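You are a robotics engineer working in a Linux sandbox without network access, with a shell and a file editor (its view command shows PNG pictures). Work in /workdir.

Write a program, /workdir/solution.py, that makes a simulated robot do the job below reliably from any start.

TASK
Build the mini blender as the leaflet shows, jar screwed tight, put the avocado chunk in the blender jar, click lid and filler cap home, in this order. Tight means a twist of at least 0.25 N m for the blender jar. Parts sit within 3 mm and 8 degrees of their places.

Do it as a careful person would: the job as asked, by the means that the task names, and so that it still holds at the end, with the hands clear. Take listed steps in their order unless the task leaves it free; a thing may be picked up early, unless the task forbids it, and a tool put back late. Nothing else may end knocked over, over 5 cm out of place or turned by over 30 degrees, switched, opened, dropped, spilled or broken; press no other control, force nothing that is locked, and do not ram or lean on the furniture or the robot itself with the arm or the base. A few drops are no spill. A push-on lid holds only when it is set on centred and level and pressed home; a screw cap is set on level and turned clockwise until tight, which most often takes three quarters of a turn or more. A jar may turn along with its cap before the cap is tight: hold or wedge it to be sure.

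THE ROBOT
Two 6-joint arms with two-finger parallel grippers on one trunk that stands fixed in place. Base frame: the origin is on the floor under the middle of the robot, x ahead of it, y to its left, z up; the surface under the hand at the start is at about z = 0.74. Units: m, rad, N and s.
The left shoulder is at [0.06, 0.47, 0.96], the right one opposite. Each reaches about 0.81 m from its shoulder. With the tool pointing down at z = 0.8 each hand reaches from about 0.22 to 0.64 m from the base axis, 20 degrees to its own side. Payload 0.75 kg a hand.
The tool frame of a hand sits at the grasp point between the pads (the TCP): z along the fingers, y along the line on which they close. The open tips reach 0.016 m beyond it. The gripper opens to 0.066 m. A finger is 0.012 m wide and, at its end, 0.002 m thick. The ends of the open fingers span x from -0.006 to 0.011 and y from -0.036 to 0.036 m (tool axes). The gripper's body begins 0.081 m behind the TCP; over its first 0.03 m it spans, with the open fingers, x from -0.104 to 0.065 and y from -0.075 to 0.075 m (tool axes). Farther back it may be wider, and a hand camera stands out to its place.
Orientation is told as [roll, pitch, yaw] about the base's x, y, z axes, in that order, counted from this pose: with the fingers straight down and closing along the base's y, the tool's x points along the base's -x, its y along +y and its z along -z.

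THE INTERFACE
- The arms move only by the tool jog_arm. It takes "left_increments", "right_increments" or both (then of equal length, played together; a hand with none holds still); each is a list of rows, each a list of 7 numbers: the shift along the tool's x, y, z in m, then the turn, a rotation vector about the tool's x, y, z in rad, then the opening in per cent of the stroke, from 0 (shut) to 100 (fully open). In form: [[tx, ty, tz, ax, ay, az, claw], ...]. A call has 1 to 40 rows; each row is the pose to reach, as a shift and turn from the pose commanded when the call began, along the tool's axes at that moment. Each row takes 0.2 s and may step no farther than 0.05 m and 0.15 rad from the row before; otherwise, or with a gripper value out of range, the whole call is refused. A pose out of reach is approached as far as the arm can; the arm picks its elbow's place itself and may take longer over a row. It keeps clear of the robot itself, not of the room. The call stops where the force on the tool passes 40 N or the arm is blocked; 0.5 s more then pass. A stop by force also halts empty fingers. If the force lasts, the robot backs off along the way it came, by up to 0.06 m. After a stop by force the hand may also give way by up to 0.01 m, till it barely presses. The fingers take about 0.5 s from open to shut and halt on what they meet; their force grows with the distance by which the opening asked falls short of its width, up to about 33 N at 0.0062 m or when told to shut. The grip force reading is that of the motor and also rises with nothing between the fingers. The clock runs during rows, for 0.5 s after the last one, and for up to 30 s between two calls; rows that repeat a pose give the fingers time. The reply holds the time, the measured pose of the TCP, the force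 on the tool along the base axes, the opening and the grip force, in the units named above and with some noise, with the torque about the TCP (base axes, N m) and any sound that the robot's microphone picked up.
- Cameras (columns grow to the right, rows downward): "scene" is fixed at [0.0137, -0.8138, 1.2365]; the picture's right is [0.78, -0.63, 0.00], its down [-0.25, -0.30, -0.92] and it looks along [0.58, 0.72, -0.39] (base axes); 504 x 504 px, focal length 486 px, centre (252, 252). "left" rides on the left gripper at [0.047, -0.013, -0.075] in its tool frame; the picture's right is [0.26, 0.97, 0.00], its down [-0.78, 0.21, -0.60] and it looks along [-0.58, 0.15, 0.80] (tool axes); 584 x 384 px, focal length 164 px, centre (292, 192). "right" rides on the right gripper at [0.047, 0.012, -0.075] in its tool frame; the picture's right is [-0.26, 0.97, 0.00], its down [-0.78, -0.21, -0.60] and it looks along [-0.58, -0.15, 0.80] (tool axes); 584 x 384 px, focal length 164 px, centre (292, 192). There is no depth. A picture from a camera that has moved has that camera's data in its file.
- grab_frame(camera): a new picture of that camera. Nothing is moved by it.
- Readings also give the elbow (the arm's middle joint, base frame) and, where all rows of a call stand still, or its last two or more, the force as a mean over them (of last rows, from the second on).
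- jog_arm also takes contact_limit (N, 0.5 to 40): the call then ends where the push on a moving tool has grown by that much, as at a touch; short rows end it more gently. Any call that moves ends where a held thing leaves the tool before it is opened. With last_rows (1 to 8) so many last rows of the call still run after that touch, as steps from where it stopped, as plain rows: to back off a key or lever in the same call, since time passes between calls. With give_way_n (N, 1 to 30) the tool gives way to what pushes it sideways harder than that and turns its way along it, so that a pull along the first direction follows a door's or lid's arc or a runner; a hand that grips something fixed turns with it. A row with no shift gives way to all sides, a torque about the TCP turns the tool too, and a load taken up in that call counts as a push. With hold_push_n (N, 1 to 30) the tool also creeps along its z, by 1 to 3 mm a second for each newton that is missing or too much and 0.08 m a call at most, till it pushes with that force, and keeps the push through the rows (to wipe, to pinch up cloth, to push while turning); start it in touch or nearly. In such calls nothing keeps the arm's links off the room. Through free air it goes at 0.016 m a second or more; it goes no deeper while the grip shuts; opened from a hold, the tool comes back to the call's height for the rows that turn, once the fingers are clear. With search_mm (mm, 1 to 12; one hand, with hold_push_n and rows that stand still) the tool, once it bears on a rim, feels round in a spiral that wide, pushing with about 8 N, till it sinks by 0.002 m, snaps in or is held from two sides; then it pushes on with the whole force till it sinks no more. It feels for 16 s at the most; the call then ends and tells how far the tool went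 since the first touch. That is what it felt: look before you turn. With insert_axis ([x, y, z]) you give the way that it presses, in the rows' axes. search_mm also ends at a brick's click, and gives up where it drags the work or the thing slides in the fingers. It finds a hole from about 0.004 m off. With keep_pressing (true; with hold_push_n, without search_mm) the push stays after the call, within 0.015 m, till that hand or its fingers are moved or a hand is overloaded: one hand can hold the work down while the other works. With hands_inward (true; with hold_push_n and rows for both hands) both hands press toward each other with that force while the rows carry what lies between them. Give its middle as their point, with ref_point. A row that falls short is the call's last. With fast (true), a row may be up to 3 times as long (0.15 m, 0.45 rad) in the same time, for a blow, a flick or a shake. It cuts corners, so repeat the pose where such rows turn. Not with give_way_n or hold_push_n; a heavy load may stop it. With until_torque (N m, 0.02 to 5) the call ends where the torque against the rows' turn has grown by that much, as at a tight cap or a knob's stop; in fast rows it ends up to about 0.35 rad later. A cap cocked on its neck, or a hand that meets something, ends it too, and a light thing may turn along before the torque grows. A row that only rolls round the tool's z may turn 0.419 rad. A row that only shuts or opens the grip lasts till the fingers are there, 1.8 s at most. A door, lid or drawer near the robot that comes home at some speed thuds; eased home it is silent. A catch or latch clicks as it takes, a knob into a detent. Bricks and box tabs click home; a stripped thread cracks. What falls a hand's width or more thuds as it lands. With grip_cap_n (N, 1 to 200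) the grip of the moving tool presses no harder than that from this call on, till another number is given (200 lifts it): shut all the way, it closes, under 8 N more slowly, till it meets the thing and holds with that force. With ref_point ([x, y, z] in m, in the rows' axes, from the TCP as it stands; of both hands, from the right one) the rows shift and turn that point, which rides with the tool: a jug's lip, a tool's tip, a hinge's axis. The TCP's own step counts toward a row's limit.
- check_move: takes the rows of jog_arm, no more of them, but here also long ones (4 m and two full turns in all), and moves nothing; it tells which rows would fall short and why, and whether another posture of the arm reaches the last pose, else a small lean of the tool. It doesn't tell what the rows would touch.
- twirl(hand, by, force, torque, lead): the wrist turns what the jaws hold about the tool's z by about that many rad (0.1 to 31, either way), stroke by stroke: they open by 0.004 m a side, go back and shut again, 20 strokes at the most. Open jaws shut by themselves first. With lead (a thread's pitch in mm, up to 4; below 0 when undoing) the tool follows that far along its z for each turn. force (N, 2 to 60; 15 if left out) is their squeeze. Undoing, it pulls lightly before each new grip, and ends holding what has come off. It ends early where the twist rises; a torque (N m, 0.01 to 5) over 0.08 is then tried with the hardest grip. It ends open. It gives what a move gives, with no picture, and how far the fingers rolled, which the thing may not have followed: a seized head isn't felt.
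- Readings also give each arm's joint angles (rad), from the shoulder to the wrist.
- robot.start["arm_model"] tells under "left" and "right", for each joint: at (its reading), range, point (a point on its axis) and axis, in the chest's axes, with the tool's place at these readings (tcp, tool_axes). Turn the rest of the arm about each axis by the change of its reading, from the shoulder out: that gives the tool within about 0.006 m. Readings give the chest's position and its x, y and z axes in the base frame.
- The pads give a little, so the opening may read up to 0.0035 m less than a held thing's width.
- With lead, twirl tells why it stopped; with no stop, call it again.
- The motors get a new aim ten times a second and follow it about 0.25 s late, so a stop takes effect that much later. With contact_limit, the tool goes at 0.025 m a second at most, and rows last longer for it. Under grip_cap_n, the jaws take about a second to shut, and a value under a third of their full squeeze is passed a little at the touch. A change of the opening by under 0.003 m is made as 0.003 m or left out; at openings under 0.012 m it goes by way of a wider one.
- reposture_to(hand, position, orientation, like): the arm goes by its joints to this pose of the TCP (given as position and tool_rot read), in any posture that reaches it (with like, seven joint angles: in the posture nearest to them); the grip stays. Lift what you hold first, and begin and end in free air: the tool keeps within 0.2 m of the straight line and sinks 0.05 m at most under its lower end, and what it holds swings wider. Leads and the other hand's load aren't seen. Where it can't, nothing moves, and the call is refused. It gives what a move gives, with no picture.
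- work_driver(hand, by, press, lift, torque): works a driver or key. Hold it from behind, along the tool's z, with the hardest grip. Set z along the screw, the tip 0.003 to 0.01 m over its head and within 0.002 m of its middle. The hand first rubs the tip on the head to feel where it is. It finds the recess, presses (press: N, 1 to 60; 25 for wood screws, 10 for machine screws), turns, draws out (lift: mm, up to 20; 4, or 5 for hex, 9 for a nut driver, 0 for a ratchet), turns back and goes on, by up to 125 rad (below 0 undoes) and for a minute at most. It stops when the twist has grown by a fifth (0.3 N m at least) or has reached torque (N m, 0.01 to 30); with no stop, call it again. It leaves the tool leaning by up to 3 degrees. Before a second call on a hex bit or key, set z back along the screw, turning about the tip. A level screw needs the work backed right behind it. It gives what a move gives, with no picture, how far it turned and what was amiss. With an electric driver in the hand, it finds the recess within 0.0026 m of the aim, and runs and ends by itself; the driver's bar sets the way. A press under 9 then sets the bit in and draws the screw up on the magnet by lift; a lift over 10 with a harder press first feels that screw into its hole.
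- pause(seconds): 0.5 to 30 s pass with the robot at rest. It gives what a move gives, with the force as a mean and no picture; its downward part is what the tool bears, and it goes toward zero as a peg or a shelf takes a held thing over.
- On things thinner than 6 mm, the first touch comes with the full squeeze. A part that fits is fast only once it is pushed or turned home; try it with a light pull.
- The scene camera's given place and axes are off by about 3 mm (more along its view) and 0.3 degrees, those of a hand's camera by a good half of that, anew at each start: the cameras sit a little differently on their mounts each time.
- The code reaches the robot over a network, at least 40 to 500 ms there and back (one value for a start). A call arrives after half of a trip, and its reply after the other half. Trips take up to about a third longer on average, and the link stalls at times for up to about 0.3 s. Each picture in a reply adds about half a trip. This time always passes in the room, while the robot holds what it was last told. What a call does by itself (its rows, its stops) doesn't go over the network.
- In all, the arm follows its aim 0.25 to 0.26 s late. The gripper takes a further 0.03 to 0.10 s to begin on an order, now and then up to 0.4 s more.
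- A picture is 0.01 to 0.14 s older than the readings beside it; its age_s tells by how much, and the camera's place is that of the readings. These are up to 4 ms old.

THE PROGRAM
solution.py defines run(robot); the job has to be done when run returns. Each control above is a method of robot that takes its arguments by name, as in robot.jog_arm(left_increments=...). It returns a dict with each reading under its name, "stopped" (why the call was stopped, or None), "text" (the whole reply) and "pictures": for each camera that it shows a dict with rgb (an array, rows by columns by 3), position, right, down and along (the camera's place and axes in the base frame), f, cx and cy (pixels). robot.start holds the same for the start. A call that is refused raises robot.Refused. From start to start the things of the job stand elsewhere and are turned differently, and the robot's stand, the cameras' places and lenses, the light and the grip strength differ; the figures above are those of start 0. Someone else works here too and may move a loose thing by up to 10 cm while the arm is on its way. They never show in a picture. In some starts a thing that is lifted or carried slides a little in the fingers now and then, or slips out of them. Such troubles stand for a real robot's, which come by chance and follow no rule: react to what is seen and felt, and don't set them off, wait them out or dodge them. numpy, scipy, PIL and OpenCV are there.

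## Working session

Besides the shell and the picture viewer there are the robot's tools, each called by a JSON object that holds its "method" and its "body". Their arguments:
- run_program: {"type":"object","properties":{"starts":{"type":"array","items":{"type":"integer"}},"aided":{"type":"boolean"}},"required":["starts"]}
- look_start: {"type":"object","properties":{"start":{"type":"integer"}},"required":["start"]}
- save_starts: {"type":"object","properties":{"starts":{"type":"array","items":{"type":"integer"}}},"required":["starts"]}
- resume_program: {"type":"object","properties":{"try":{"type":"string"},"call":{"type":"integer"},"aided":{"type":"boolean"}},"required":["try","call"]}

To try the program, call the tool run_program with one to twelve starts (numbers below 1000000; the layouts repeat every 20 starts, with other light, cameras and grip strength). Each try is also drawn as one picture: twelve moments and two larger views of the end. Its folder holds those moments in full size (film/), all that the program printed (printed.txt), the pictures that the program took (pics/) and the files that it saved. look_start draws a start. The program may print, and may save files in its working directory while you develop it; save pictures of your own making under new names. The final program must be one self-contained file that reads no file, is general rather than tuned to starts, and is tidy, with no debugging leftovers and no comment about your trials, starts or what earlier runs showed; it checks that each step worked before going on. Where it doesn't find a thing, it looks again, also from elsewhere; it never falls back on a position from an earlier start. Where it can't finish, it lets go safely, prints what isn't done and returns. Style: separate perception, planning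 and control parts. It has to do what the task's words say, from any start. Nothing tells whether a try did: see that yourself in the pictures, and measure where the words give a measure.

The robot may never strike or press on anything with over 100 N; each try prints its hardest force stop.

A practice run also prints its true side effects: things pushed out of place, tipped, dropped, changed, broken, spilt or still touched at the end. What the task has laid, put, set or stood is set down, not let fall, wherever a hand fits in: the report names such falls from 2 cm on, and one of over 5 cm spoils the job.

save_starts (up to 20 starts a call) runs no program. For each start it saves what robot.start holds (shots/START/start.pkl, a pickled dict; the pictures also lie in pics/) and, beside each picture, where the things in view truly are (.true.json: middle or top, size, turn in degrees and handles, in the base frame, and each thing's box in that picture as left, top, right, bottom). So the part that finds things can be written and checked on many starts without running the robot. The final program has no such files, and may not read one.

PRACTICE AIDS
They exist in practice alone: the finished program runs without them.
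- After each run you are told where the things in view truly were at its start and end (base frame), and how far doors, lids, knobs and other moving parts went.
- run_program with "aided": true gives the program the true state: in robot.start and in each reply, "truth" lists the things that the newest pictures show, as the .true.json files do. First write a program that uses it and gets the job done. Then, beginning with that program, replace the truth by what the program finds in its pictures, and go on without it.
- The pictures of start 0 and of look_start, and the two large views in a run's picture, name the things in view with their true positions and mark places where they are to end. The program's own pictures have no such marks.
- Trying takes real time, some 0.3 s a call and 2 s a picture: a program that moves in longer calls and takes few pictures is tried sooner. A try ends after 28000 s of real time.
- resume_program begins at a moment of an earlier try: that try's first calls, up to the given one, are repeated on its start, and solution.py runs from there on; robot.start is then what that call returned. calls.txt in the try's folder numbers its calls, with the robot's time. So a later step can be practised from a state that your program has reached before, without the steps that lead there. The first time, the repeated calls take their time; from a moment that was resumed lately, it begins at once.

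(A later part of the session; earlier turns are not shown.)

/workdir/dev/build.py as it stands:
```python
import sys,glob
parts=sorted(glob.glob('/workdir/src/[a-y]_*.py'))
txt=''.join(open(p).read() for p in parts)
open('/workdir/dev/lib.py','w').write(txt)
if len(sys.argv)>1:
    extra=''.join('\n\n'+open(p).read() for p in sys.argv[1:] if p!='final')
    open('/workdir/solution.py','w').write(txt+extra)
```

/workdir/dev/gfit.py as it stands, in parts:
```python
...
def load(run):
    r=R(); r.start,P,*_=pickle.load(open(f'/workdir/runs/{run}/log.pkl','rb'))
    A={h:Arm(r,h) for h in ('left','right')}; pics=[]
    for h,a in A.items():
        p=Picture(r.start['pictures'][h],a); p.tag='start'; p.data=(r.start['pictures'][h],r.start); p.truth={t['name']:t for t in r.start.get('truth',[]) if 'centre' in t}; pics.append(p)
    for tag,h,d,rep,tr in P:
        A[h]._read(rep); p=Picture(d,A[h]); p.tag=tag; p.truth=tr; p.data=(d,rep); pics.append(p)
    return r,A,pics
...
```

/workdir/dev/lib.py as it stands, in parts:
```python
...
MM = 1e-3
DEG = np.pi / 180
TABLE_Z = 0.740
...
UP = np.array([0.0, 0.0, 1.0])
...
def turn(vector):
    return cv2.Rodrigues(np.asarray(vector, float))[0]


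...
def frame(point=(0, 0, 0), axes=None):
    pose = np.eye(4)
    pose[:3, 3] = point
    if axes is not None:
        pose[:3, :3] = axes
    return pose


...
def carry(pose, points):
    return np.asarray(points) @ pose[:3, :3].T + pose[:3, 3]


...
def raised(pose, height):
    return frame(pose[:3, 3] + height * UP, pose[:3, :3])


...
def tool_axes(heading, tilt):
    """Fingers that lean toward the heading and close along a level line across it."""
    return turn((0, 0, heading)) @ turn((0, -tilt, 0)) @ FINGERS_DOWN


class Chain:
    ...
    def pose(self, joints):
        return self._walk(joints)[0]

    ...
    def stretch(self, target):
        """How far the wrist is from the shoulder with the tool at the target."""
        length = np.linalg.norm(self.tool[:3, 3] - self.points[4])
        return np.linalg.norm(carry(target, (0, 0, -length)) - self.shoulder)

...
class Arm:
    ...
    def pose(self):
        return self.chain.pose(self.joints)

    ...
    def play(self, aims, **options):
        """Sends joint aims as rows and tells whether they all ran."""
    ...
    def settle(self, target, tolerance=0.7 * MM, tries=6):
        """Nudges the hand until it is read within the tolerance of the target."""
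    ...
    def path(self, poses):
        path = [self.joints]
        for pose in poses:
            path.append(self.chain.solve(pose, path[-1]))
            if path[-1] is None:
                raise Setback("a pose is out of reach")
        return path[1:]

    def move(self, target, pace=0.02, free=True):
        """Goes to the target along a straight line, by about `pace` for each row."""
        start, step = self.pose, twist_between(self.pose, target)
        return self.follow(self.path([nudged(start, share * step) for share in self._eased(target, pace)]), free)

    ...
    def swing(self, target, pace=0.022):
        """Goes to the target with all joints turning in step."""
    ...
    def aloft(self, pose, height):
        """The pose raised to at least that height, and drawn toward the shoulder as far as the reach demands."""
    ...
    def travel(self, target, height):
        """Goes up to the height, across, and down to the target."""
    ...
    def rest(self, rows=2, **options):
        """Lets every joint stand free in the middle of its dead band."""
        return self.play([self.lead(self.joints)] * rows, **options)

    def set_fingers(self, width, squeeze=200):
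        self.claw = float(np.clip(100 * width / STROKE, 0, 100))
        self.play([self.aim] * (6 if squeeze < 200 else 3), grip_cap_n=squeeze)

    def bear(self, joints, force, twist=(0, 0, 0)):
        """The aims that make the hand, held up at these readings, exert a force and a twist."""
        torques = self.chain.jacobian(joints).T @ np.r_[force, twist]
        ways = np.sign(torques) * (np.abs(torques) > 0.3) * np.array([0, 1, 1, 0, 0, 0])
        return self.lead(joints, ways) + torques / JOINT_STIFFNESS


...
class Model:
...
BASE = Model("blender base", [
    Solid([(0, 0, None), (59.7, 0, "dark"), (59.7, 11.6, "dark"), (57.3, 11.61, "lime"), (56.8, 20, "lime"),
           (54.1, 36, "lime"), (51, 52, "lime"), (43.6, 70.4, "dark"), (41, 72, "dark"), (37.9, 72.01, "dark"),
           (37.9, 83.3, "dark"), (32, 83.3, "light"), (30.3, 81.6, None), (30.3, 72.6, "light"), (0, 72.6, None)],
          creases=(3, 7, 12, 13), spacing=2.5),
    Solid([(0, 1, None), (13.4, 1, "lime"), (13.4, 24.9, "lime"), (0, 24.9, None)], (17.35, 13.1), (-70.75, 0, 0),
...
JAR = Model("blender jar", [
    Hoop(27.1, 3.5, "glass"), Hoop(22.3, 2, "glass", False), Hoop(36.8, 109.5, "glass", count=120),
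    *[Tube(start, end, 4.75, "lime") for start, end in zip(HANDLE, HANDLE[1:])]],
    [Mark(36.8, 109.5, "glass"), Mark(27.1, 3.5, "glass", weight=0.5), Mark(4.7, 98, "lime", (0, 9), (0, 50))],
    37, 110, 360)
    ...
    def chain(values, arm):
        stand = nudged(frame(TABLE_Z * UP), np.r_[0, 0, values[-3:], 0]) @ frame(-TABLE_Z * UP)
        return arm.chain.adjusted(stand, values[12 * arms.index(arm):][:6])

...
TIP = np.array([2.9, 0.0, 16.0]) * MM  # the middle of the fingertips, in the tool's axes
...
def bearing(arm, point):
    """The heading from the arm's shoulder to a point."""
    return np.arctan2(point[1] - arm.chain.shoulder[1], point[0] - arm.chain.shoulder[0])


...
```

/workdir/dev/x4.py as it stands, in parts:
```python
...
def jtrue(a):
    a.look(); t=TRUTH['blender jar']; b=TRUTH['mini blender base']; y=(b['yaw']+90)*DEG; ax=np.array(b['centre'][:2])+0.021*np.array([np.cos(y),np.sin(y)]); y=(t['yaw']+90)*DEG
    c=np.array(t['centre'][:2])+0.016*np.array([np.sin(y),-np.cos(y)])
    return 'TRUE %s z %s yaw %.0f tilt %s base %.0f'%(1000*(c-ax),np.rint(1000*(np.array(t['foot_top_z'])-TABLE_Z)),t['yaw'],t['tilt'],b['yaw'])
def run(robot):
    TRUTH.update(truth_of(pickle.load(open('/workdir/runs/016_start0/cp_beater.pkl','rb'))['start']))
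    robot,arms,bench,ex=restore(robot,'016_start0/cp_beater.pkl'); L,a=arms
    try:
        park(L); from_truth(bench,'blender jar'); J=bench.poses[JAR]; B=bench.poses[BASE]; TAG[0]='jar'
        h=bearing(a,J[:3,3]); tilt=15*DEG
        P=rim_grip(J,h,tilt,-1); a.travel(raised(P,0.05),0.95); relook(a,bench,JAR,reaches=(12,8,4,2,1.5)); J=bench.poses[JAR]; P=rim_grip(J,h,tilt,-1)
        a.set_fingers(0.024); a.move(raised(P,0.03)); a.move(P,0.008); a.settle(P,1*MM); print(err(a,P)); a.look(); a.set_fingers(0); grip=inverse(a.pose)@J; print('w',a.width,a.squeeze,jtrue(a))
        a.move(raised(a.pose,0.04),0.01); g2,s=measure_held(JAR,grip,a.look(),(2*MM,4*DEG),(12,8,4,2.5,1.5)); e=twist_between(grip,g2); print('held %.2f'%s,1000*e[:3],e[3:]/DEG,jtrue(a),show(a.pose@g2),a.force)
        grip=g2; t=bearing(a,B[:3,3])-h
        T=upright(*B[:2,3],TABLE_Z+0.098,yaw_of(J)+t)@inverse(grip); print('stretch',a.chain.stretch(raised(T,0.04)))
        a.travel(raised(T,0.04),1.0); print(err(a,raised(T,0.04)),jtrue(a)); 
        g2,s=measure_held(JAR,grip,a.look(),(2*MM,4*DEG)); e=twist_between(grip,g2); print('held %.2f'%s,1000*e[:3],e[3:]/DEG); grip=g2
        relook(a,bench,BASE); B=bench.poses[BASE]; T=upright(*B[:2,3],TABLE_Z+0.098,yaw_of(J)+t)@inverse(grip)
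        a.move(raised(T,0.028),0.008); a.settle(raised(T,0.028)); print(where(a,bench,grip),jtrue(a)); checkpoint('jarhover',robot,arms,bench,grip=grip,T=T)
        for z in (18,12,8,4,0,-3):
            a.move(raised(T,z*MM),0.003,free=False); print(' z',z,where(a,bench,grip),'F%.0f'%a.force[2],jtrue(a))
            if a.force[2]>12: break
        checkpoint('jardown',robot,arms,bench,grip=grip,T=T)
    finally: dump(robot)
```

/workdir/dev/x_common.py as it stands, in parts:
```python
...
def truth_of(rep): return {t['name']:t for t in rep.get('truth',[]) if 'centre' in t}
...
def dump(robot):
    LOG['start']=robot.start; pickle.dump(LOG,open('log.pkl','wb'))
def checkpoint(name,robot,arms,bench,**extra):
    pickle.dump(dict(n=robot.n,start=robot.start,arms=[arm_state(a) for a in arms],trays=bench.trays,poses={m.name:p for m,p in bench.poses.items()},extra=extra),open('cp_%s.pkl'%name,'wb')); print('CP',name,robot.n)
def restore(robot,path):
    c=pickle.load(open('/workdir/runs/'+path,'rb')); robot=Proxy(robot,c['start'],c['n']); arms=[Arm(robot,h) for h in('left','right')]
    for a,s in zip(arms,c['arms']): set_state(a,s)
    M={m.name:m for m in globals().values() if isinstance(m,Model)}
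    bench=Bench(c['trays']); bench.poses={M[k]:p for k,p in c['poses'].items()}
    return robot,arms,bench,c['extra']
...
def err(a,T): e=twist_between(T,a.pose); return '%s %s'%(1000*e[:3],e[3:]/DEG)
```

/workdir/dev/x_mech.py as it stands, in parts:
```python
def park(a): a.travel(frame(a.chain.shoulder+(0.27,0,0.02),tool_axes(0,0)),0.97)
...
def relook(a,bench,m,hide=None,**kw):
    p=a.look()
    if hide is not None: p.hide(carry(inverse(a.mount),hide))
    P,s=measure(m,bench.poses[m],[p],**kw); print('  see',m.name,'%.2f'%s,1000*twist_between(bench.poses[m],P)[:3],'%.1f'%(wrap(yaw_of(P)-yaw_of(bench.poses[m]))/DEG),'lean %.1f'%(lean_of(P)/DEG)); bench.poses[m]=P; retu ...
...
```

{"method": "resume_program", "body": {"try": "016_start0", "call": 398, "aided": true}}

```text
start 0: the program ran to its end; ended at 634 s after 39 calls; force stops 0; side effects: mb jar is still touched; picture: runs/017_start0/film.png
truly, at the start (base frame, m): jar collar middle [0.45, 0.147, 0.762], turned -30.0 degrees; spindle plate middle [0.545, 0.252, 0.758], turned -70.0 degrees; sealing ring middle [0.537, 0.145, 0.748], turned -90.0 degrees; drive coupling middle [0.37, 0.137, 0.751], turned -90.0 degrees; speed knob middle [0.456, 0.352, 0.748], turned -93.0 degrees; blunt beater middle [0.516, 0.349, 0.748], turned -112.0 degrees; blender jar middle [0.491, -0.255, 0.799], turned -91.0 degrees; avocado chunk middle [0.357, -0.167, 0.757], turned 114.0 degrees; blender jar top [0.491, -0.27, 0.759], turned 89.0 degrees; jar lid middle [0.396, -0.274, 0.755], turned -91.0 degrees; filler cap middle [0.316, -0.283, 0.754], turned -91.0 degrees; pink drying tray middle [0.416, -0.224, 0.746], turned -91.0 degrees; blue drying tray middle [0.455, 0.197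, 0.747], turned -90.0 degrees; mini blender base middle [0.495, -0.028, 0.782], turned -90.0 degrees; yellow t-shirt middle [0.671, 0.233, 0.772], its own corners (two of the hem, then the upper outer ends) [[0.751, 0.237, 0.741], [0.679, 0.229, 0.741], [0.623, 0.331, 0.741], [0.727, 0.156, 0.741]], the middle of its top edge [0.588, 0.256, 0.746], 21% lying open
truly, at the end (base frame, m): jar collar middle [0.375, 0.005, 0.83], turned -90.0 degrees; spindle plate middle [0.374, 0.005, 0.84], turned -109.0 degrees; sealing ring middle [0.374, 0.005, 0.836], turned -109.0 degrees; speed knob middle [0.295, 0.004, 0.774], turned -91.0 degrees; blunt beater middle [0.374, 0.005, 0.854], turned -157.0 degrees; blender jar middle [0.368, 0.018, 0.898], turned -58.0 degrees; avocado chunk middle [0.357, -0.167, 0.757], turned 114.0 degrees; blender jar top [0.375, 0.005, 0.858], turned 122.0 degrees; jar lid middle [0.396, -0.273, 0.755], turned -91.0 degrees; filler cap middle [0.316, -0.283, 0.754], turned -91.0 degrees; mini blender base middle [0.353, 0.004, 0.782], turned -90.0 degrees; pink drying tray middle [0.416, -0.224, 0.746], turned -91.0 degrees; blue drying tray middle [0.456, 0.198, 0.747], turned -90.0 degrees; yellow t-shirt middle [0.672, 0.233, 0.771], its own corners (two of the hem, then the upper outer ends) [[0.751, 0.237, 0.741], [0.679, 0.229, 0.741], [0.623, 0.331, 0.741], [0.727, 0.156, 0.741]], the middle of its top edge [0.589, 0.257, 0.746], 21% lying open
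  see blender jar 0.73 [-1.3  1.9 -0.2] 0.1 lean 0.7
[ 0.4 -0.3 -0.5] [-0.1 -0.1 -0. ]
w 0.0029 33.2 TRUE [ 116.7 -275. ] z [  4. 114.] yaw -91 tilt 0 base -90
held 0.54 [-0.5 -4.   0.3] [ 1.4 -1.  -1.5] TRUE [ 118. -278.] z [ 37. 154.] yaw -90 tilt 3 base -90 [ 492.2 -276.7  782.9] yaw 0.1 lean 2.1 [ 0.1  0.1 -3.5]
stretch 0.5652373187010111
[ 0.1 -1.1 -4.8] [-0.2  0.2  0. ] TRUE [ 0.2 -0.7] z [127. 243.] yaw -59 tilt 3 base -90
held 0.33 [ 1.9 -1.3  0.9] [2.  1.1 1.2]
  see blender base 0.57 [-0.2 -1.  -0.4] 0.6 lean 0.3
[ -0.2  -0.1 124.5]  TRUE [ 1.7 -0.4] z [124. 235.] yaw -57 tilt 1 base -90
CP jarhover 425
 z 18 [  0.4  -0.1 117. ]  F1 TRUE [ 1.5 -0.6] z [116. 227.] yaw -58 tilt 1 base -90
 z 12 [  0.5   0.9 109.3]  F1 TRUE [1.5 0.4] z [108. 220.] yaw -58 tilt 1 base -90
 z 8 [  1.    0.8 105.9]  F2 TRUE [1.7 0.6] z [105. 216.] yaw -57 tilt 1 base -90
 z 4 [  1.    0.8 103.2]  F6 TRUE [1.5 0.4] z [103. 214.] yaw -58 tilt 1 base -90
 z 0 [  0.6   0.8 103.2]  F3 TRUE [1.5 0.4] z [103. 213.] yaw -58 tilt 0 base -90
 z -3 [  3.1   2.7 102.9]  F11 TRUE [2.5 0.4] z [103. 214.] yaw -58 tilt 1 base -90
CP jardown 437
```

```bash
cd /workdir; python3 dev/logs.py 17; python3 dev/logs.py 17 0,3,6,14 '(112,42,472,342)'
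```

```text
[(0, 403, 'jar'), (1, 407, 'jar'), (2, 409, 'jar'), (3, 411, 'jar'), (4, 412, 'jar'), (5, 416, 'jar'), (6, 417, 'jar'), (7, 418, 'jar'), (8, 425, 'jar'), (9, 427, 'jar'), (10, 429, 'jar'), (11, 431, 'jar'), (12, 433, 'jar'), (13, 435, 'jar'), (14, 437, 'jar')]
```

View /tmp/a.png

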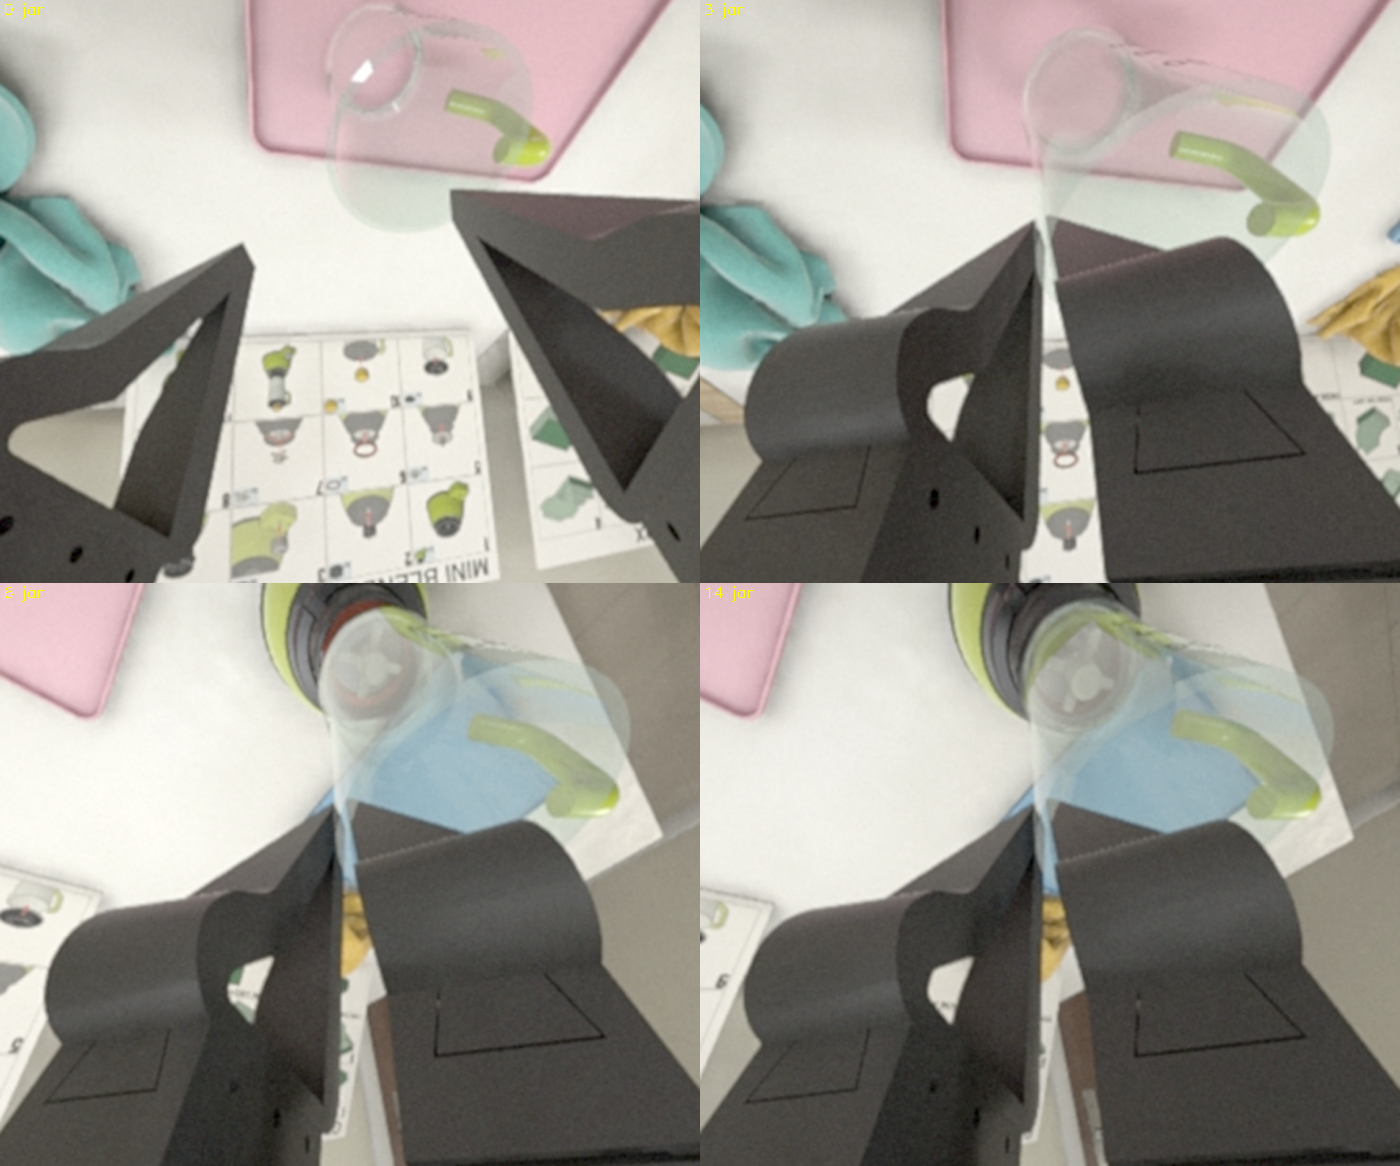

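```bash
cd /workdir; python3 - <<'E'
s=open('dev/x4.py').read()
open('dev/x_mech.py','a').write('\n'+s[:s.index('def run(')])
E
cat > dev/x5.py <<'E'
def run(robot):
    TRUTH.update(truth_of(pickle.load(open('/workdir/runs/016_start0/cp_beater.pkl','rb'))['start']))
    robot,arms,bench,ex=restore(robot,'017_start0/cp_jardown.pkl'); L,a=arms
    try:
        TAG[0]='screw'; bench.poses[JAR]=a.pose@ex['grip']; a.rest(); a.set_fingers(0.02); a.move(a.aloft(raised(a.pose,0.035),0),0.01); print(jtrue(a)); park(a)
        a=L; B=bench.poses[BASE]; top=np.r_[B[:2,3],TABLE_Z+0.213]
        def wedge(depth,tilt,roll):
            ax=tool_axes(bearing(a,top),tilt)@turn((0,0,roll)); return frame(top-depth*UP-ax@TIP,ax)
        tilt=next(t for t in np.arange(0,20)*DEG if a.chain.stretch(wedge(-0.012,t,0))<0.592); print('tilt',tilt/DEG)
        a.set_fingers(0.052); P=wedge(-0.012,tilt,-2.4); a.travel(P,1.0); a.settle(P,1*MM); print(err(a,P),a.joints); relook(a,bench,JAR); print(jtrue(a))
        checkpoint('wedge',robot,arms,bench,tilt=tilt)
        for d in (6,10,14):
            a.move(wedge(d*MM,tilt,-2.4),0.004,free=False); print(d,1000*(carry(a.pose,TIP)-top),'w%.1f F%.0f'%(a.width*1000,a.force[2]))
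        for k in range(2): a.play([a.bear(a.joints,(0,0,-12))]*3)
        print(1000*(carry(a.pose,TIP)-top),'w%.1f F%.0f'%(a.width*1000,a.force[2]),jtrue(a))
        roll=a.joints[5]
        for k in range(16):
            q=a.bear(a.joints,(0,0,-12)); aims=[np.r_[q[:5],roll+0.1*(i+1)] for i in range(3)]; roll+=0.3
            a.play(aims+aims[-1:]); print('%.1f lag %.3f'%(roll,roll-a.joints[5]),1000*(carry(a.pose,TIP)-top),'w%.1f F%.0f T%.2f'%(a.width*1000,a.force[2],a.torque[2]),jtrue(a)[5:])
            if roll-a.joints[5]>0.06: break
        checkpoint('screwed',robot,arms,bench,tilt=tilt)
    finally: dump(robot)
E
python3 dev/build.py dev/x_common.py dev/x_mech.py dev/x5.py
```

```text
(no output)
```

{"method": "resume_program", "body": {"try": "017_start0", "call": 437, "aided": true}}

```text
start 0: the program ran to its end; ended at 668 s after 22 calls; force stops 0; side effects: mb jar is still touched; picture: runs/018_start0/film.png
truly, at the start (base frame, m): jar collar middle [0.45, 0.147, 0.762], turned -30.0 degrees; spindle plate middle [0.545, 0.252, 0.758], turned -70.0 degrees; sealing ring middle [0.537, 0.145, 0.748], turned -90.0 degrees; drive coupling middle [0.37, 0.137, 0.751], turned -90.0 degrees; speed knob middle [0.456, 0.352, 0.748], turned -93.0 degrees; blunt beater middle [0.516, 0.349, 0.748], turned -112.0 degrees; blender jar middle [0.491, -0.255, 0.799], turned -91.0 degrees; avocado chunk middle [0.357, -0.167, 0.757], turned 114.0 degrees; blender jar top [0.491, -0.27, 0.759], turned 89.0 degrees; jar lid middle [0.396, -0.274, 0.755], turned -91.0 degrees; filler cap middle [0.316, -0.283, 0.754], turned -91.0 degrees; pink drying tray middle [0.416, -0.224, 0.746], turned -91.0 degrees; blue drying tray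 middle [0.455, 0.197, 0.747], turned -90.0 degrees; mini blender base middle [0.495, -0.028, 0.782], turned -90.0 degrees; yellow t-shirt middle [0.671, 0.233, 0.772], its own corners (two of the hem, then the upper outer ends) [[0.751, 0.237, 0.741], [0.679, 0.229, 0.741], [0.623, 0.331, 0.741], [0.727, 0.156, 0.741]], the middle of its top edge [0.588, 0.256, 0.746], 21% lying open
truly, at the end (base frame, m): jar collar middle [0.378, 0.008, 0.83], turned -80.0 degrees; spindle plate middle [0.377, 0.008, 0.84], turned -99.0 degrees; sealing ring middle [0.378, 0.008, 0.836], turned -99.0 degrees; speed knob middle [0.3, -0.005, 0.774], turned -82.0 degrees; blunt beater middle [0.377, 0.008, 0.854], turned -147.0 degrees; blender jar middle [0.367, 0.019, 0.898], turned -44.0 degrees; avocado chunk middle [0.357, -0.167, 0.757], turned 114.0 degrees; blender jar top [0.378, 0.008, 0.858], turned 136.0 degrees; jar lid middle [0.396, -0.273, 0.755], turned -91.0 degrees; filler cap middle [0.316, -0.283, 0.754], turned -91.0 degrees; mini blender base middle [0.358, 0.004, 0.782], turned -81.0 degrees; blue drying tray middle [0.456, 0.198, 0.747], turned -90.0 degrees; pink drying tray middle [0.416, -0.224, 0.746], turned -91.0 degrees; hair towel middle [0.652, -0.511, 0.761], its own corners [[0.728, -0.435, 0.743], [0.66, -0.492, 0.743], [0.513, -0.457, 0.778], [0.616, -0.634, 0.746]], 28% lying open; yellow t-shirt middle [0.672, 0.233, 0.771], its own corners (two of the hem, then the upper outer ends) [[0.751, 0.237, 0.741], [0.679, 0.229, 0.741], [0.623, 0.331, 0.741], [0.727, 0.156, 0.741]], the middle of its top edge [0.589, 0.257, 0.746], 21% lying open
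TRUE [-0.3 -0.4] z [103. 213.] yaw -57 tilt 0 base -90
tilt 4.0
[ 0.5 -0.1  0.7] [-0.2  0.1  0. ] [1.  0.7 0.7 0.  1.6 2.3]
  see blender jar 0.43 [-2.4 -0.8  0.4] -0.0 lean 1.0
TRUE [-0.3 -0.4] z [103. 213.] yaw -57 tilt 0 base -90
CP wedge 449
6 [-0.6 -0.  -5.8] w51.8 F1
10 [  0.2  -0.7 -10.8] w51.6 F8
14 [  0.2  -0.9 -10.9] w51.4 F2
[  1.1  -0.7 -11.6] w50.9 F17 TRUE [-0.5 -0.6] z [102. 213.] yaw -58 tilt 0 base -90
2.6 lag 0.059 [  2.5   0.2 -13.2] w49.2 F17 T-0.49 [-0.4  0.2] z [103. 213.] yaw -53 tilt 0 base -90
2.9 lag 0.087 [  7.8   3.3 -14.3] w49.4 F16 T-0.70 [-0.2  0.6] z [103. 213.] yaw -44 tilt 0 base -81
CP screwed 459
```

```bash
cd /workdir; cat > dev/x5.py <<'E'
def run(robot):
    TRUTH.update(truth_of(pickle.load(open('/workdir/runs/016_start0/cp_beater.pkl','rb'))['start']))
    robot,arms,bench,ex=restore(robot,'018_start0/cp_wedge.pkl'); a,R=arms; tilt=ex['tilt']
    try:
        TAG[0]='screw'; B=bench.poses[BASE]; top=np.r_[B[:2,3],TABLE_Z+0.213]
        def wedge(depth,tilt,roll):
            ax=tool_axes(bearing(a,top),tilt)@turn((0,0,roll)); return frame(top-depth*UP-ax@TIP,ax)
        for d in (6,11):
            a.move(wedge(d*MM,tilt,-2.4),0.004,free=False)
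        for k in range(2): a.play([a.bear(a.joints,(0,0,-8))]*3)
        print(1000*(carry(a.pose,TIP)-top),'w%.1f F%.0f'%(a.width*1000,a.force[2]),jtrue(a))
        roll=a.joints[5]
        for k in range(17):
            q=a.bear(a.joints,(0,0,-8)); aims=[np.r_[q[:5],roll-0.1*(i+1)] for i in range(3)]; roll-=0.3
            a.play(aims+aims[-1:]); print('%.1f lag %.3f'%(roll,roll-a.joints[5]),1000*(carry(a.pose,TIP)-top),'w%.1f F%.0f T%.2f'%(a.width*1000,a.force[2],a.torque[2]),jtrue(a)[5:])
            if roll-a.joints[5]<-0.045: break
        checkpoint('screwed',robot,arms,bench,tilt=tilt)
    finally: dump(robot)
E
python3 dev/build.py dev/x_common.py dev/x_mech.py dev/x5.py
```

```text
(no output)
```

{"method": "resume_program", "body": {"try": "018_start0", "call": 449, "aided": true}}

```text
start 0: the program ran to its end; ended at 693 s after 39 calls; force stops 0; side effects: mb jar is still touched; picture: runs/019_start0/film.png
truly, at the start (base frame, m): jar collar middle [0.45, 0.147, 0.762], turned -30.0 degrees; spindle plate middle [0.545, 0.252, 0.758], turned -70.0 degrees; sealing ring middle [0.537, 0.145, 0.748], turned -90.0 degrees; drive coupling middle [0.37, 0.137, 0.751], turned -90.0 degrees; speed knob middle [0.456, 0.352, 0.748], turned -93.0 degrees; blunt beater middle [0.516, 0.349, 0.748], turned -112.0 degrees; blender jar middle [0.491, -0.255, 0.799], turned -91.0 degrees; avocado chunk middle [0.357, -0.167, 0.757], turned 114.0 degrees; blender jar top [0.491, -0.27, 0.759], turned 89.0 degrees; jar lid middle [0.396, -0.274, 0.755], turned -91.0 degrees; filler cap middle [0.316, -0.283, 0.754], turned -91.0 degrees; pink drying tray middle [0.416, -0.224, 0.746], turned -91.0 degrees; blue drying tray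 middle [0.455, 0.197, 0.747], turned -90.0 degrees; mini blender base middle [0.495, -0.028, 0.782], turned -90.0 degrees; yellow t-shirt middle [0.671, 0.233, 0.772], its own corners (two of the hem, then the upper outer ends) [[0.751, 0.237, 0.741], [0.679, 0.229, 0.741], [0.623, 0.331, 0.741], [0.727, 0.156, 0.741]], the middle of its top edge [0.588, 0.256, 0.746], 21% lying open
truly, at the end (base frame, m): jar collar middle [0.373, 0.005, 0.831], turned -91.0 degrees; spindle plate middle [0.372, 0.006, 0.842], turned -110.0 degrees; sealing ring middle [0.372, 0.005, 0.837], turned -110.0 degrees; speed knob middle [0.295, 0.005, 0.774], turned -91.0 degrees; blunt beater middle [0.371, 0.007, 0.856], turned -158.0 degrees; blender jar middle [0.356, 0.006, 0.896], turned 13.0 degrees; avocado chunk middle [0.357, -0.167, 0.757], turned 114.0 degrees; blender jar top [0.372, 0.007, 0.857], turned -167.0 degrees; jar lid middle [0.396, -0.273, 0.755], turned -91.0 degrees; filler cap middle [0.316, -0.283, 0.754], turned -91.0 degrees; mini blender base middle [0.353, 0.004, 0.782], turned -90.0 degrees; blue drying tray middle [0.456, 0.198, 0.747], turned -90.0 degrees; pink drying tray middle [0.416, -0.224, 0.746], turned -91.0 degrees; hair towel middle [0.652, -0.511, 0.761], its own corners [[0.728, -0.435, 0.743], [0.66, -0.492, 0.743], [0.513, -0.457, 0.778], [0.616, -0.634, 0.746]], 28% lying open; yellow t-shirt middle [0.672, 0.233, 0.771], its own corners (two of the hem, then the upper outer ends) [[0.751, 0.237, 0.741], [0.679, 0.229, 0.741], [0.623, 0.331, 0.741], [0.727, 0.156, 0.741]], the middle of its top edge [0.589, 0.257, 0.746], 21% lying open
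[  0.2  -0.6 -11.6] w50.9 F15 TRUE [-1.5  0.4] z [102. 214.] yaw -58 tilt 1 base -90
2.0 lag -0.008 [ -0.7  -0.3 -11.5] w50.9 F17 T-0.01 [-1.6 -0.4] z [102. 214.] yaw -74 tilt 1 base -90
1.7 lag -0.012 [ -2.1   0.1 -11.7] w50.6 F15 T0.05 [-2.3  0. ] z [102. 214.] yaw -91 tilt 1 base -90
1.4 lag -0.017 [ -2.7   0.8 -11.7] w50.6 F15 T0.02 [-2.9  0.8] z [102. 214.] yaw -108 tilt 2 base -90
1.1 lag -0.014 [ -3.2   1.8 -11.9] w50.4 F15 T0.06 [-3.2  0.9] z [102. 214.] yaw -125 tilt 2 base -90
0.8 lag -0.010 [ -3.4   2.2 -12.2] w50.4 F16 T0.04 [-3.6  1.1] z [101. 214.] yaw -142 tilt 2 base -90
0.5 lag -0.014 [ -3.9   2.3 -12.1] w50.4 F14 T0.02 [-3.9  1.3] z [101. 215.] yaw -159 tilt 2 base -90
0.2 lag -0.015 [ -4.6   2.3 -12.2] w50.4 F13 T0.06 [-4.   2.2] z [101. 215.] yaw -177 tilt 2 base -90
-0.1 lag -0.014 [ -5.1   1.8 -12.1] w50.4 F14 T0.08 [-4.5  1.9] z [101. 215.] yaw 166 tilt 2 base -90
-0.4 lag -0.012 [ -6.3   1.7 -12.5] w50.2 F14 T0.04 [-5.7  1.2] z [100. 216.] yaw 149 tilt 3 base -90
-0.7 lag -0.015 [ -7.3   1.7 -12.5] w49.9 F18 T0.04 [-5.7  1.9] z [ 99. 217.] yaw 132 tilt 3 base -90
-1.0 lag -0.013 [ -8.    2.4 -12.6] w49.9 F16 T0.05 [-6.8  2.5] z [ 99. 217.] yaw 115 tilt 4 base -90
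-1.3 lag -0.014 [ -6.3   4.2 -13.3] w50.2 F17 T0.07 [-5.2  3.8] z [ 99. 216.] yaw 98 tilt 4 base -90
-1.6 lag -0.008 [ -4.7   6.4 -13.9] w49.9 F15 T0.07 [-4.5  4.8] z [ 99. 216.] yaw 81 tilt 4 base -90
-1.9 lag -0.009 [ -3.9   7.2 -14.2] w50.2 F16 T0.09 [-4.   5.4] z [ 99. 216.] yaw 64 tilt 4 base -90
-2.2 lag -0.010 [ -4.3   7.3 -14. ] w49.9 F18 T0.04 [-3.1  5.7] z [ 99. 215.] yaw 47 tilt 4 base -90
-2.5 lag -0.012 [ -3.9   7.8 -14.5] w49.9 F18 T0.10 [-3.1  6. ] z [ 99. 214.] yaw 30 tilt 4 base -90
-2.8 lag -0.009 [ -3.4   8.2 -14.5] w49.9 F14 T0.07 [-2.4  5.6] z [ 98. 215.] yaw 13 tilt 4 base -90
CP screwed 488
```

```bash
cd /workdir; cat > dev/x5.py <<'E'
def run(robot):
    TRUTH.update(truth_of(pickle.load(open('/workdir/runs/016_start0/cp_beater.pkl','rb'))['start']))
    robot,arms,bench,ex=restore(robot,'018_start0/cp_wedge.pkl'); a,R=arms; tilt=ex['tilt']
    try:
        TAG[0]='screw'; B=bench.poses[BASE]; top=np.r_[B[:2,3],TABLE_Z+0.213]
        def wedge(depth,tilt,roll):
            ax=tool_axes(bearing(a,top),tilt)@turn((0,0,roll)); return frame(top-depth*UP-ax@TIP,ax)
        def depth(): return top[2]-carry(a.pose,TIP)[2]
        done=False
        for stroke in range(3):
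            roll=-2.4
            if stroke: a.rest(); a.move(raised(a.pose,0.012),0.006); a.swing(wedge(0,tilt,roll)); a.settle(wedge(0,tilt,roll),1*MM)
            for d in (6,11): a.move(wedge(d*MM+stroke*2*MM,tilt,roll),0.004,free=False)
            while roll<2.5:
                step=0.3 if stroke==0 else 0.1; qs=a.path([wedge(depth(),tilt,roll+step*(i+1)) for i in range(3)]); roll+=3*step
                aims=[a.bear(q,(0,0,-8)) for q in qs]; a.play(aims+aims[-1:]); lag=a.joints[5]-a.aim[5]
                print('%.1f lag %.3f'%(roll,lag),1000*(carry(a.pose,TIP)-top),'w%.1f F%.0f T%.2f'%(a.width*1000,a.force[2],a.torque[2]),jtrue(a)[5:])
                if lag>0.045: done=True; break
            if done: break
        checkpoint('screwed',robot,arms,bench,tilt=tilt)
    finally: dump(robot)
E
python3 dev/build.py dev/x_common.py dev/x_mech.py dev/x5.py
```

```text
(no output)
```

{"method": "resume_program", "body": {"try": "018_start0", "call": 449, "aided": true}}

```text
start 0: the program ran to its end; ended at 728 s after 52 calls; force stops 0; side effects: mb jar is still touched; picture: runs/020_start0/film.png
truly, at the start (base frame, m): jar collar middle [0.45, 0.147, 0.762], turned -30.0 degrees; spindle plate middle [0.545, 0.252, 0.758], turned -70.0 degrees; sealing ring middle [0.537, 0.145, 0.748], turned -90.0 degrees; drive coupling middle [0.37, 0.137, 0.751], turned -90.0 degrees; speed knob middle [0.456, 0.352, 0.748], turned -93.0 degrees; blunt beater middle [0.516, 0.349, 0.748], turned -112.0 degrees; blender jar middle [0.491, -0.255, 0.799], turned -91.0 degrees; avocado chunk middle [0.357, -0.167, 0.757], turned 114.0 degrees; blender jar top [0.491, -0.27, 0.759], turned 89.0 degrees; jar lid middle [0.396, -0.274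, 0.755], turned -91.0 degrees; filler cap middle [0.316, -0.283, 0.754], turned -91.0 degrees; pink drying tray middle [0.416, -0.224, 0.746], turned -91.0 degrees; blue drying tray middle [0.455, 0.197, 0.747], turned -90.0 degrees; mini blender base middle [0.495, -0.028, 0.782], turned -90.0 degrees; yellow t-shirt middle [0.671, 0.233, 0.772], its own corners (two of the hem, then the upper outer ends) [[0.751, 0.237, 0.741], [0.679, 0.229, 0.741], [0.623, 0.331, 0.741], [0.727, 0.156, 0.741]], the middle of its top edge [0.588, 0.256, 0.746], 21% lying open
truly, at the end (base frame, m): jar collar middle [0.373, 0.004, 0.83], turned -91.0 degrees; spindle plate middle [0.372, 0.004, 0.841], turned -110.0 degrees; sealing ring middle [0.373, 0.003, 0.836], turned -111.0 degrees; speed knob middle [0.295, 0.005, 0.774], turned -91.0 degrees; blunt beater middle [0.372, 0.004, 0.855], turned -159.0 degrees; blender jar middle [0.385, 0.011, 0.894], turned -152.0 degrees; avocado chunk middle [0.357, -0.167, 0.757], turned 114.0 degrees; blender jar top [0.373, 0.004, 0.854], turned 28.0 degrees; jar lid middle [0.396, -0.273, 0.755], turned -91.0 degrees; filler cap middle [0.316, -0.283, 0.754], turned -91.0 degrees; mini blender base middle [0.353, 0.004, 0.782], turned -90.0 degrees; blue drying tray middle [0.456, 0.198, 0.747], turned -90.0 degrees; pink drying tray middle [0.416, -0.224, 0.746], turned -91.0 degrees; hair towel middle [0.652, -0.511, 0.761], its own corners [[0.728, -0.435, 0.743], [0.66, -0.492, 0.743], [0.513, -0.457, 0.778], [0.616, -0.634, 0.746]], 28% lying open; yellow t-shirt middle [0.672, 0.233, 0.771], its own corners (two of the hem, then the upper outer ends) [[0.751, 0.237, 0.741], [0.679, 0.229, 0.741], [0.623, 0.331, 0.741],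 [0.727, 0.156, 0.741]], the middle of its top edge [0.589, 0.257, 0.746], 21% lying open
-1.5 lag 0.006 [ -1.2   0.4 -12.3] w50.6 F14 T0.08 [-1.9  0.8] z [102. 213.] yaw -108 tilt 1 base -90
-0.6 lag 0.019 [ -0.6  -0.2 -12.7] w50.4 F13 T0.04 [-1.9  0.3] z [102. 212.] yaw -159 tilt 0 base -90
0.3 lag 0.013 [ -3.8  -1.8 -13.2] w49.9 F16 T0.04 [-3.7 -0.8] z [100. 215.] yaw 149 tilt 2 base -90
1.2 lag 0.018 [ -3.1  -1.  -14.5] w49.9 F17 T0.05 [-3.5  0.8] z [100. 213.] yaw 99 tilt 2 base -90
2.1 lag 0.006 [ -0.6   1.2 -15. ] w49.7 F14 T0.07 [-1.3  1.9] z [100. 212.] yaw 48 tilt 1 base -90
3.0 lag 0.041 [ -2.2  -2.4 -15.2] w49.7 F18 T0.06 [-1.  -1.6] z [ 98. 211.] yaw -2 tilt 2 base -90
-2.1 lag 0.035 [ -1.4   0.8 -14. ] w50.9 F11 T0.05 [-1.9  1.4] z [100. 212.] yaw 51 tilt 1 base -90
-1.8 lag 0.036 [ -0.7   0.8 -14.5] w50.6 F18 T0.07 [-1.7  1.9] z [ 99. 211.] yaw 34 tilt 1 base -90
-1.5 lag 0.037 [ -0.2   0.5 -15.1] w50.4 F13 T0.02 [-0.7  0.7] z [ 99. 211.] yaw 17 tilt 1 base -90
-1.2 lag 0.035 [ -1.1   0.1 -15.4] w50.4 F16 T-0.01 [-1.  1.] z [ 99. 211.] yaw 0 tilt 1 base -90
-0.9 lag 0.038 [ -0.7  -0.2 -15.4] w50.4 F13 T0.04 [-0.7  0.3] z [ 99. 210.] yaw -17 tilt 1 base -90
-0.6 lag 0.042 [ -1.3  -0.5 -15.6] w50.2 F14 T0.06 [-0.7 -0.9] z [ 99. 210.] yaw -34 tilt 1 base -90
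-0.3 lag 0.040 [ -2.7  -1.2 -15.2] w50.2 F16 T0.05 [-1.9 -1.4] z [ 98. 210.] yaw -51 tilt 1 base -90
0.0 lag 0.037 [ -3.3  -1.8 -15.5] w50.2 F15 T0.09 [-3.3 -1.9] z [ 98. 211.] yaw -69 tilt 2 base -90
0.3 lag 0.040 [ -4.5  -2.  -15.7] w49.9 F15 T0.07 [-3.9 -2. ] z [ 98. 212.] yaw -86 tilt 3 base -90
0.6 lag 0.036 [ -3.6  -1.5 -16.3] w49.9 F18 T0.06 [-3.6 -1.6] z [ 97. 212.] yaw -103 tilt 2 base -90
0.9 lag 0.040 [ -2.6  -0.4 -16.8] w49.9 F18 T0.07 [-3.8 -1. ] z [ 97. 211.] yaw -119 tilt 2 base -90
1.2 lag 0.036 [ -2.3   0.2 -17.2] w49.9 F18 T0.02 [-3.5 -0.1] z [ 97. 211.] yaw -136 tilt 2 base -90
1.5 lag 0.054 [ -2.1   0.1 -17.3] w49.7 F18 T0.19 [-3.1 -0.5] z [ 97. 211.] yaw -152 tilt 2 base -90
CP screwed 501
```

```bash
cd /workdir; cat > dev/x5.py <<'E'
def run(robot):
    TRUTH.update(truth_of(pickle.load(open('/workdir/runs/016_start0/cp_beater.pkl','rb'))['start']))
    robot,arms,bench,ex=restore(robot,'020_start0/cp_screwed.pkl'); a,R=arms; tilt=ex['tilt']
    try:
        TAG[0]='screw'; B=bench.poses[BASE]; top=np.r_[B[:2,3],TABLE_Z+0.213]
        def wedge(depth,tilt,roll):
            ax=tool_axes(bearing(a,top),tilt)@turn((0,0,roll)); return frame(top-depth*UP-ax@TIP,ax)
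        def depth(): return top[2]-carry(a.pose,TIP)[2]
        roll=1.5
        for k in range(9):
            roll+=0.04; q=a.path([wedge(depth(),tilt,roll)])[0]
            a.play([a.bear(q,(0,0,-12))]*3); lag=a.joints[5]-a.aim[5]-0.025
            print('%.2f lag %.3f'%(roll,lag),1000*(carry(a.pose,TIP)-top),'w%.1f F%.0f T%.2f'%(a.width*1000,a.force[2],a.torque[2]),jtrue(a)[5:])
            checkpoint('t%d'%k,robot,arms,bench,tilt=tilt)
    finally: dump(robot)
E
python3 dev/build.py dev/x_common.py dev/x_mech.py dev/x5.py; tail -3 runs/020_start0/calls.txt | cut -c1-200; ls runs/020_start0
```

```text
499 726.4 s grab_frame
500 728.0 s jog_arm
501 728.2 s grab_frame
calls.txt
cp_screwed.pkl
film
film.png
log.pkl
pics
printed.txt
solution.py
```

{"method": "resume_program", "body": {"try": "020_start0", "call": 501, "aided": true}}

```text
start 0: the program ran to its end; ended at 743 s after 18 calls; force stops 0; side effects: mb jar is still touched; picture: runs/021_start0/film.png
truly, at the start (base frame, m): jar collar middle [0.45, 0.147, 0.762], turned -30.0 degrees; spindle plate middle [0.545, 0.252, 0.758], turned -70.0 degrees; sealing ring middle [0.537, 0.145, 0.748], turned -90.0 degrees; drive coupling middle [0.37, 0.137, 0.751], turned -90.0 degrees; speed knob middle [0.456, 0.352, 0.748], turned -93.0 degrees; blunt beater middle [0.516, 0.349, 0.748], turned -112.0 degrees; blender jar middle [0.491, -0.255, 0.799], turned -91.0 degrees; avocado chunk middle [0.357, -0.167, 0.757], turned 114.0 degrees; blender jar top [0.491, -0.27, 0.759], turned 89.0 degrees; jar lid middle [0.396, -0.274, 0.755], turned -91.0 degrees; filler cap middle [0.316, -0.283, 0.754], turned -91.0 degrees; pink drying tray middle [0.416, -0.224, 0.746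], turned -91.0 degrees; blue drying tray middle [0.455, 0.197, 0.747], turned -90.0 degrees; mini blender base middle [0.495, -0.028, 0.782], turned -90.0 degrees; yellow t-shirt middle [0.671, 0.233, 0.772], its own corners (two of the hem, then the upper outer ends) [[0.751, 0.237, 0.741], [0.679, 0.229, 0.741], [0.623, 0.331, 0.741], [0.727, 0.156, 0.741]], the middle of its top edge [0.588, 0.256, 0.746], 21% lying open
truly, at the end (base frame, m): jar collar middle [0.374, 0.004, 0.83], turned -92.0 degrees; spindle plate middle [0.373, 0.004, 0.84], turned -112.0 degrees; sealing ring middle [0.373, 0.004, 0.836], turned -115.0 degrees; speed knob middle [0.295, 0.005, 0.774], turned -91.0 degrees; blunt beater middle [0.373, 0.005, 0.854], turned -161.0 degrees; blender jar middle [0.387, 0.01, 0.893], turned -161.0 degrees; avocado chunk middle [0.357, -0.167, 0.757], turned 114.0 degrees; blender jar top [0.373, 0.005, 0.853], turned 19.0 degrees; jar lid middle [0.396, -0.273, 0.755], turned -91.0 degrees; filler cap middle [0.316, -0.283, 0.754], turned -91.0 degrees; mini blender base middle [0.353, 0.004, 0.782], turned -90.0 degrees; blue drying tray middle [0.456, 0.198, 0.747], turned -90.0 degrees; pink drying tray middle [0.416, -0.224, 0.746], turned -91.0 degrees; hair towel middle [0.652, -0.511, 0.761], its own corners [[0.728, -0.435, 0.743], [0.66, -0.492, 0.743], [0.513, -0.457, 0.778], [0.616, -0.634, 0.746]], 28% lying open; yellow t-shirt middle [0.672, 0.233, 0.771], its own corners (two of the hem, then the upper outer ends) [[0.751, 0.237, 0.741], [0.679, 0.229, 0.741], [0.623, 0.331, 0.741], [0.727, 0.156, 0.741]], the middle of its top edge [0.589, 0.257, 0.746], 21% lying open; brush cushion middle [0.533, -0.747, 0.746], turned -5.0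 degrees
1.54 lag 0.041 [ -1.3   0.6 -17.4] w49.7 F20 T0.29 [-3.4 -0. ] z [ 97. 211.] yaw -154 tilt 2 base -90
CP t0 503
1.58 lag 0.058 [ -0.9   0.6 -17.3] w49.4 F19 T0.48 [-2.5  0.2] z [ 97. 210.] yaw -155 tilt 2 base -90
CP t1 505
1.62 lag 0.051 [  0.6   1.1 -17.8] w49.7 F20 T0.40 [-2.7  0.7] z [ 97. 210.] yaw -157 tilt 1 base -90
CP t2 507
1.66 lag 0.067 [  0.7   1.  -17.9] w49.7 F20 T0.55 [-2.8  1. ] z [ 97. 210.] yaw -158 tilt 1 base -90
CP t3 509
1.70 lag 0.074 [  1.1   1.2 -18.6] w49.2 F20 T0.62 [-1.8  1. ] z [ 97. 210.] yaw -158 tilt 1 base -90
CP t4 511
1.74 lag 0.082 [  1.1   0.9 -18.9] w49.0 F18 T0.67 [-1.9  1.3] z [ 97. 210.] yaw -159 tilt 1 base -90
CP t5 513
1.78 lag 0.084 [  1.2   0.9 -19. ] w48.7 F18 T0.71 [-2.   0.5] z [ 97. 209.] yaw -160 tilt 1 base -90
CP t6 515
1.82 lag 0.084 [  1.2   0.8 -18.9] w48.5 F17 T0.72 [-2.   0.5] z [ 97. 209.] yaw -160 tilt 1 base -90
CP t7 517
1.86 lag 0.080 [  1.2   0.6 -19.5] w48.5 F17 T0.67 [-2.   0.5] z [ 97. 209.] yaw -160 tilt 1 base -90
CP t8 519
```

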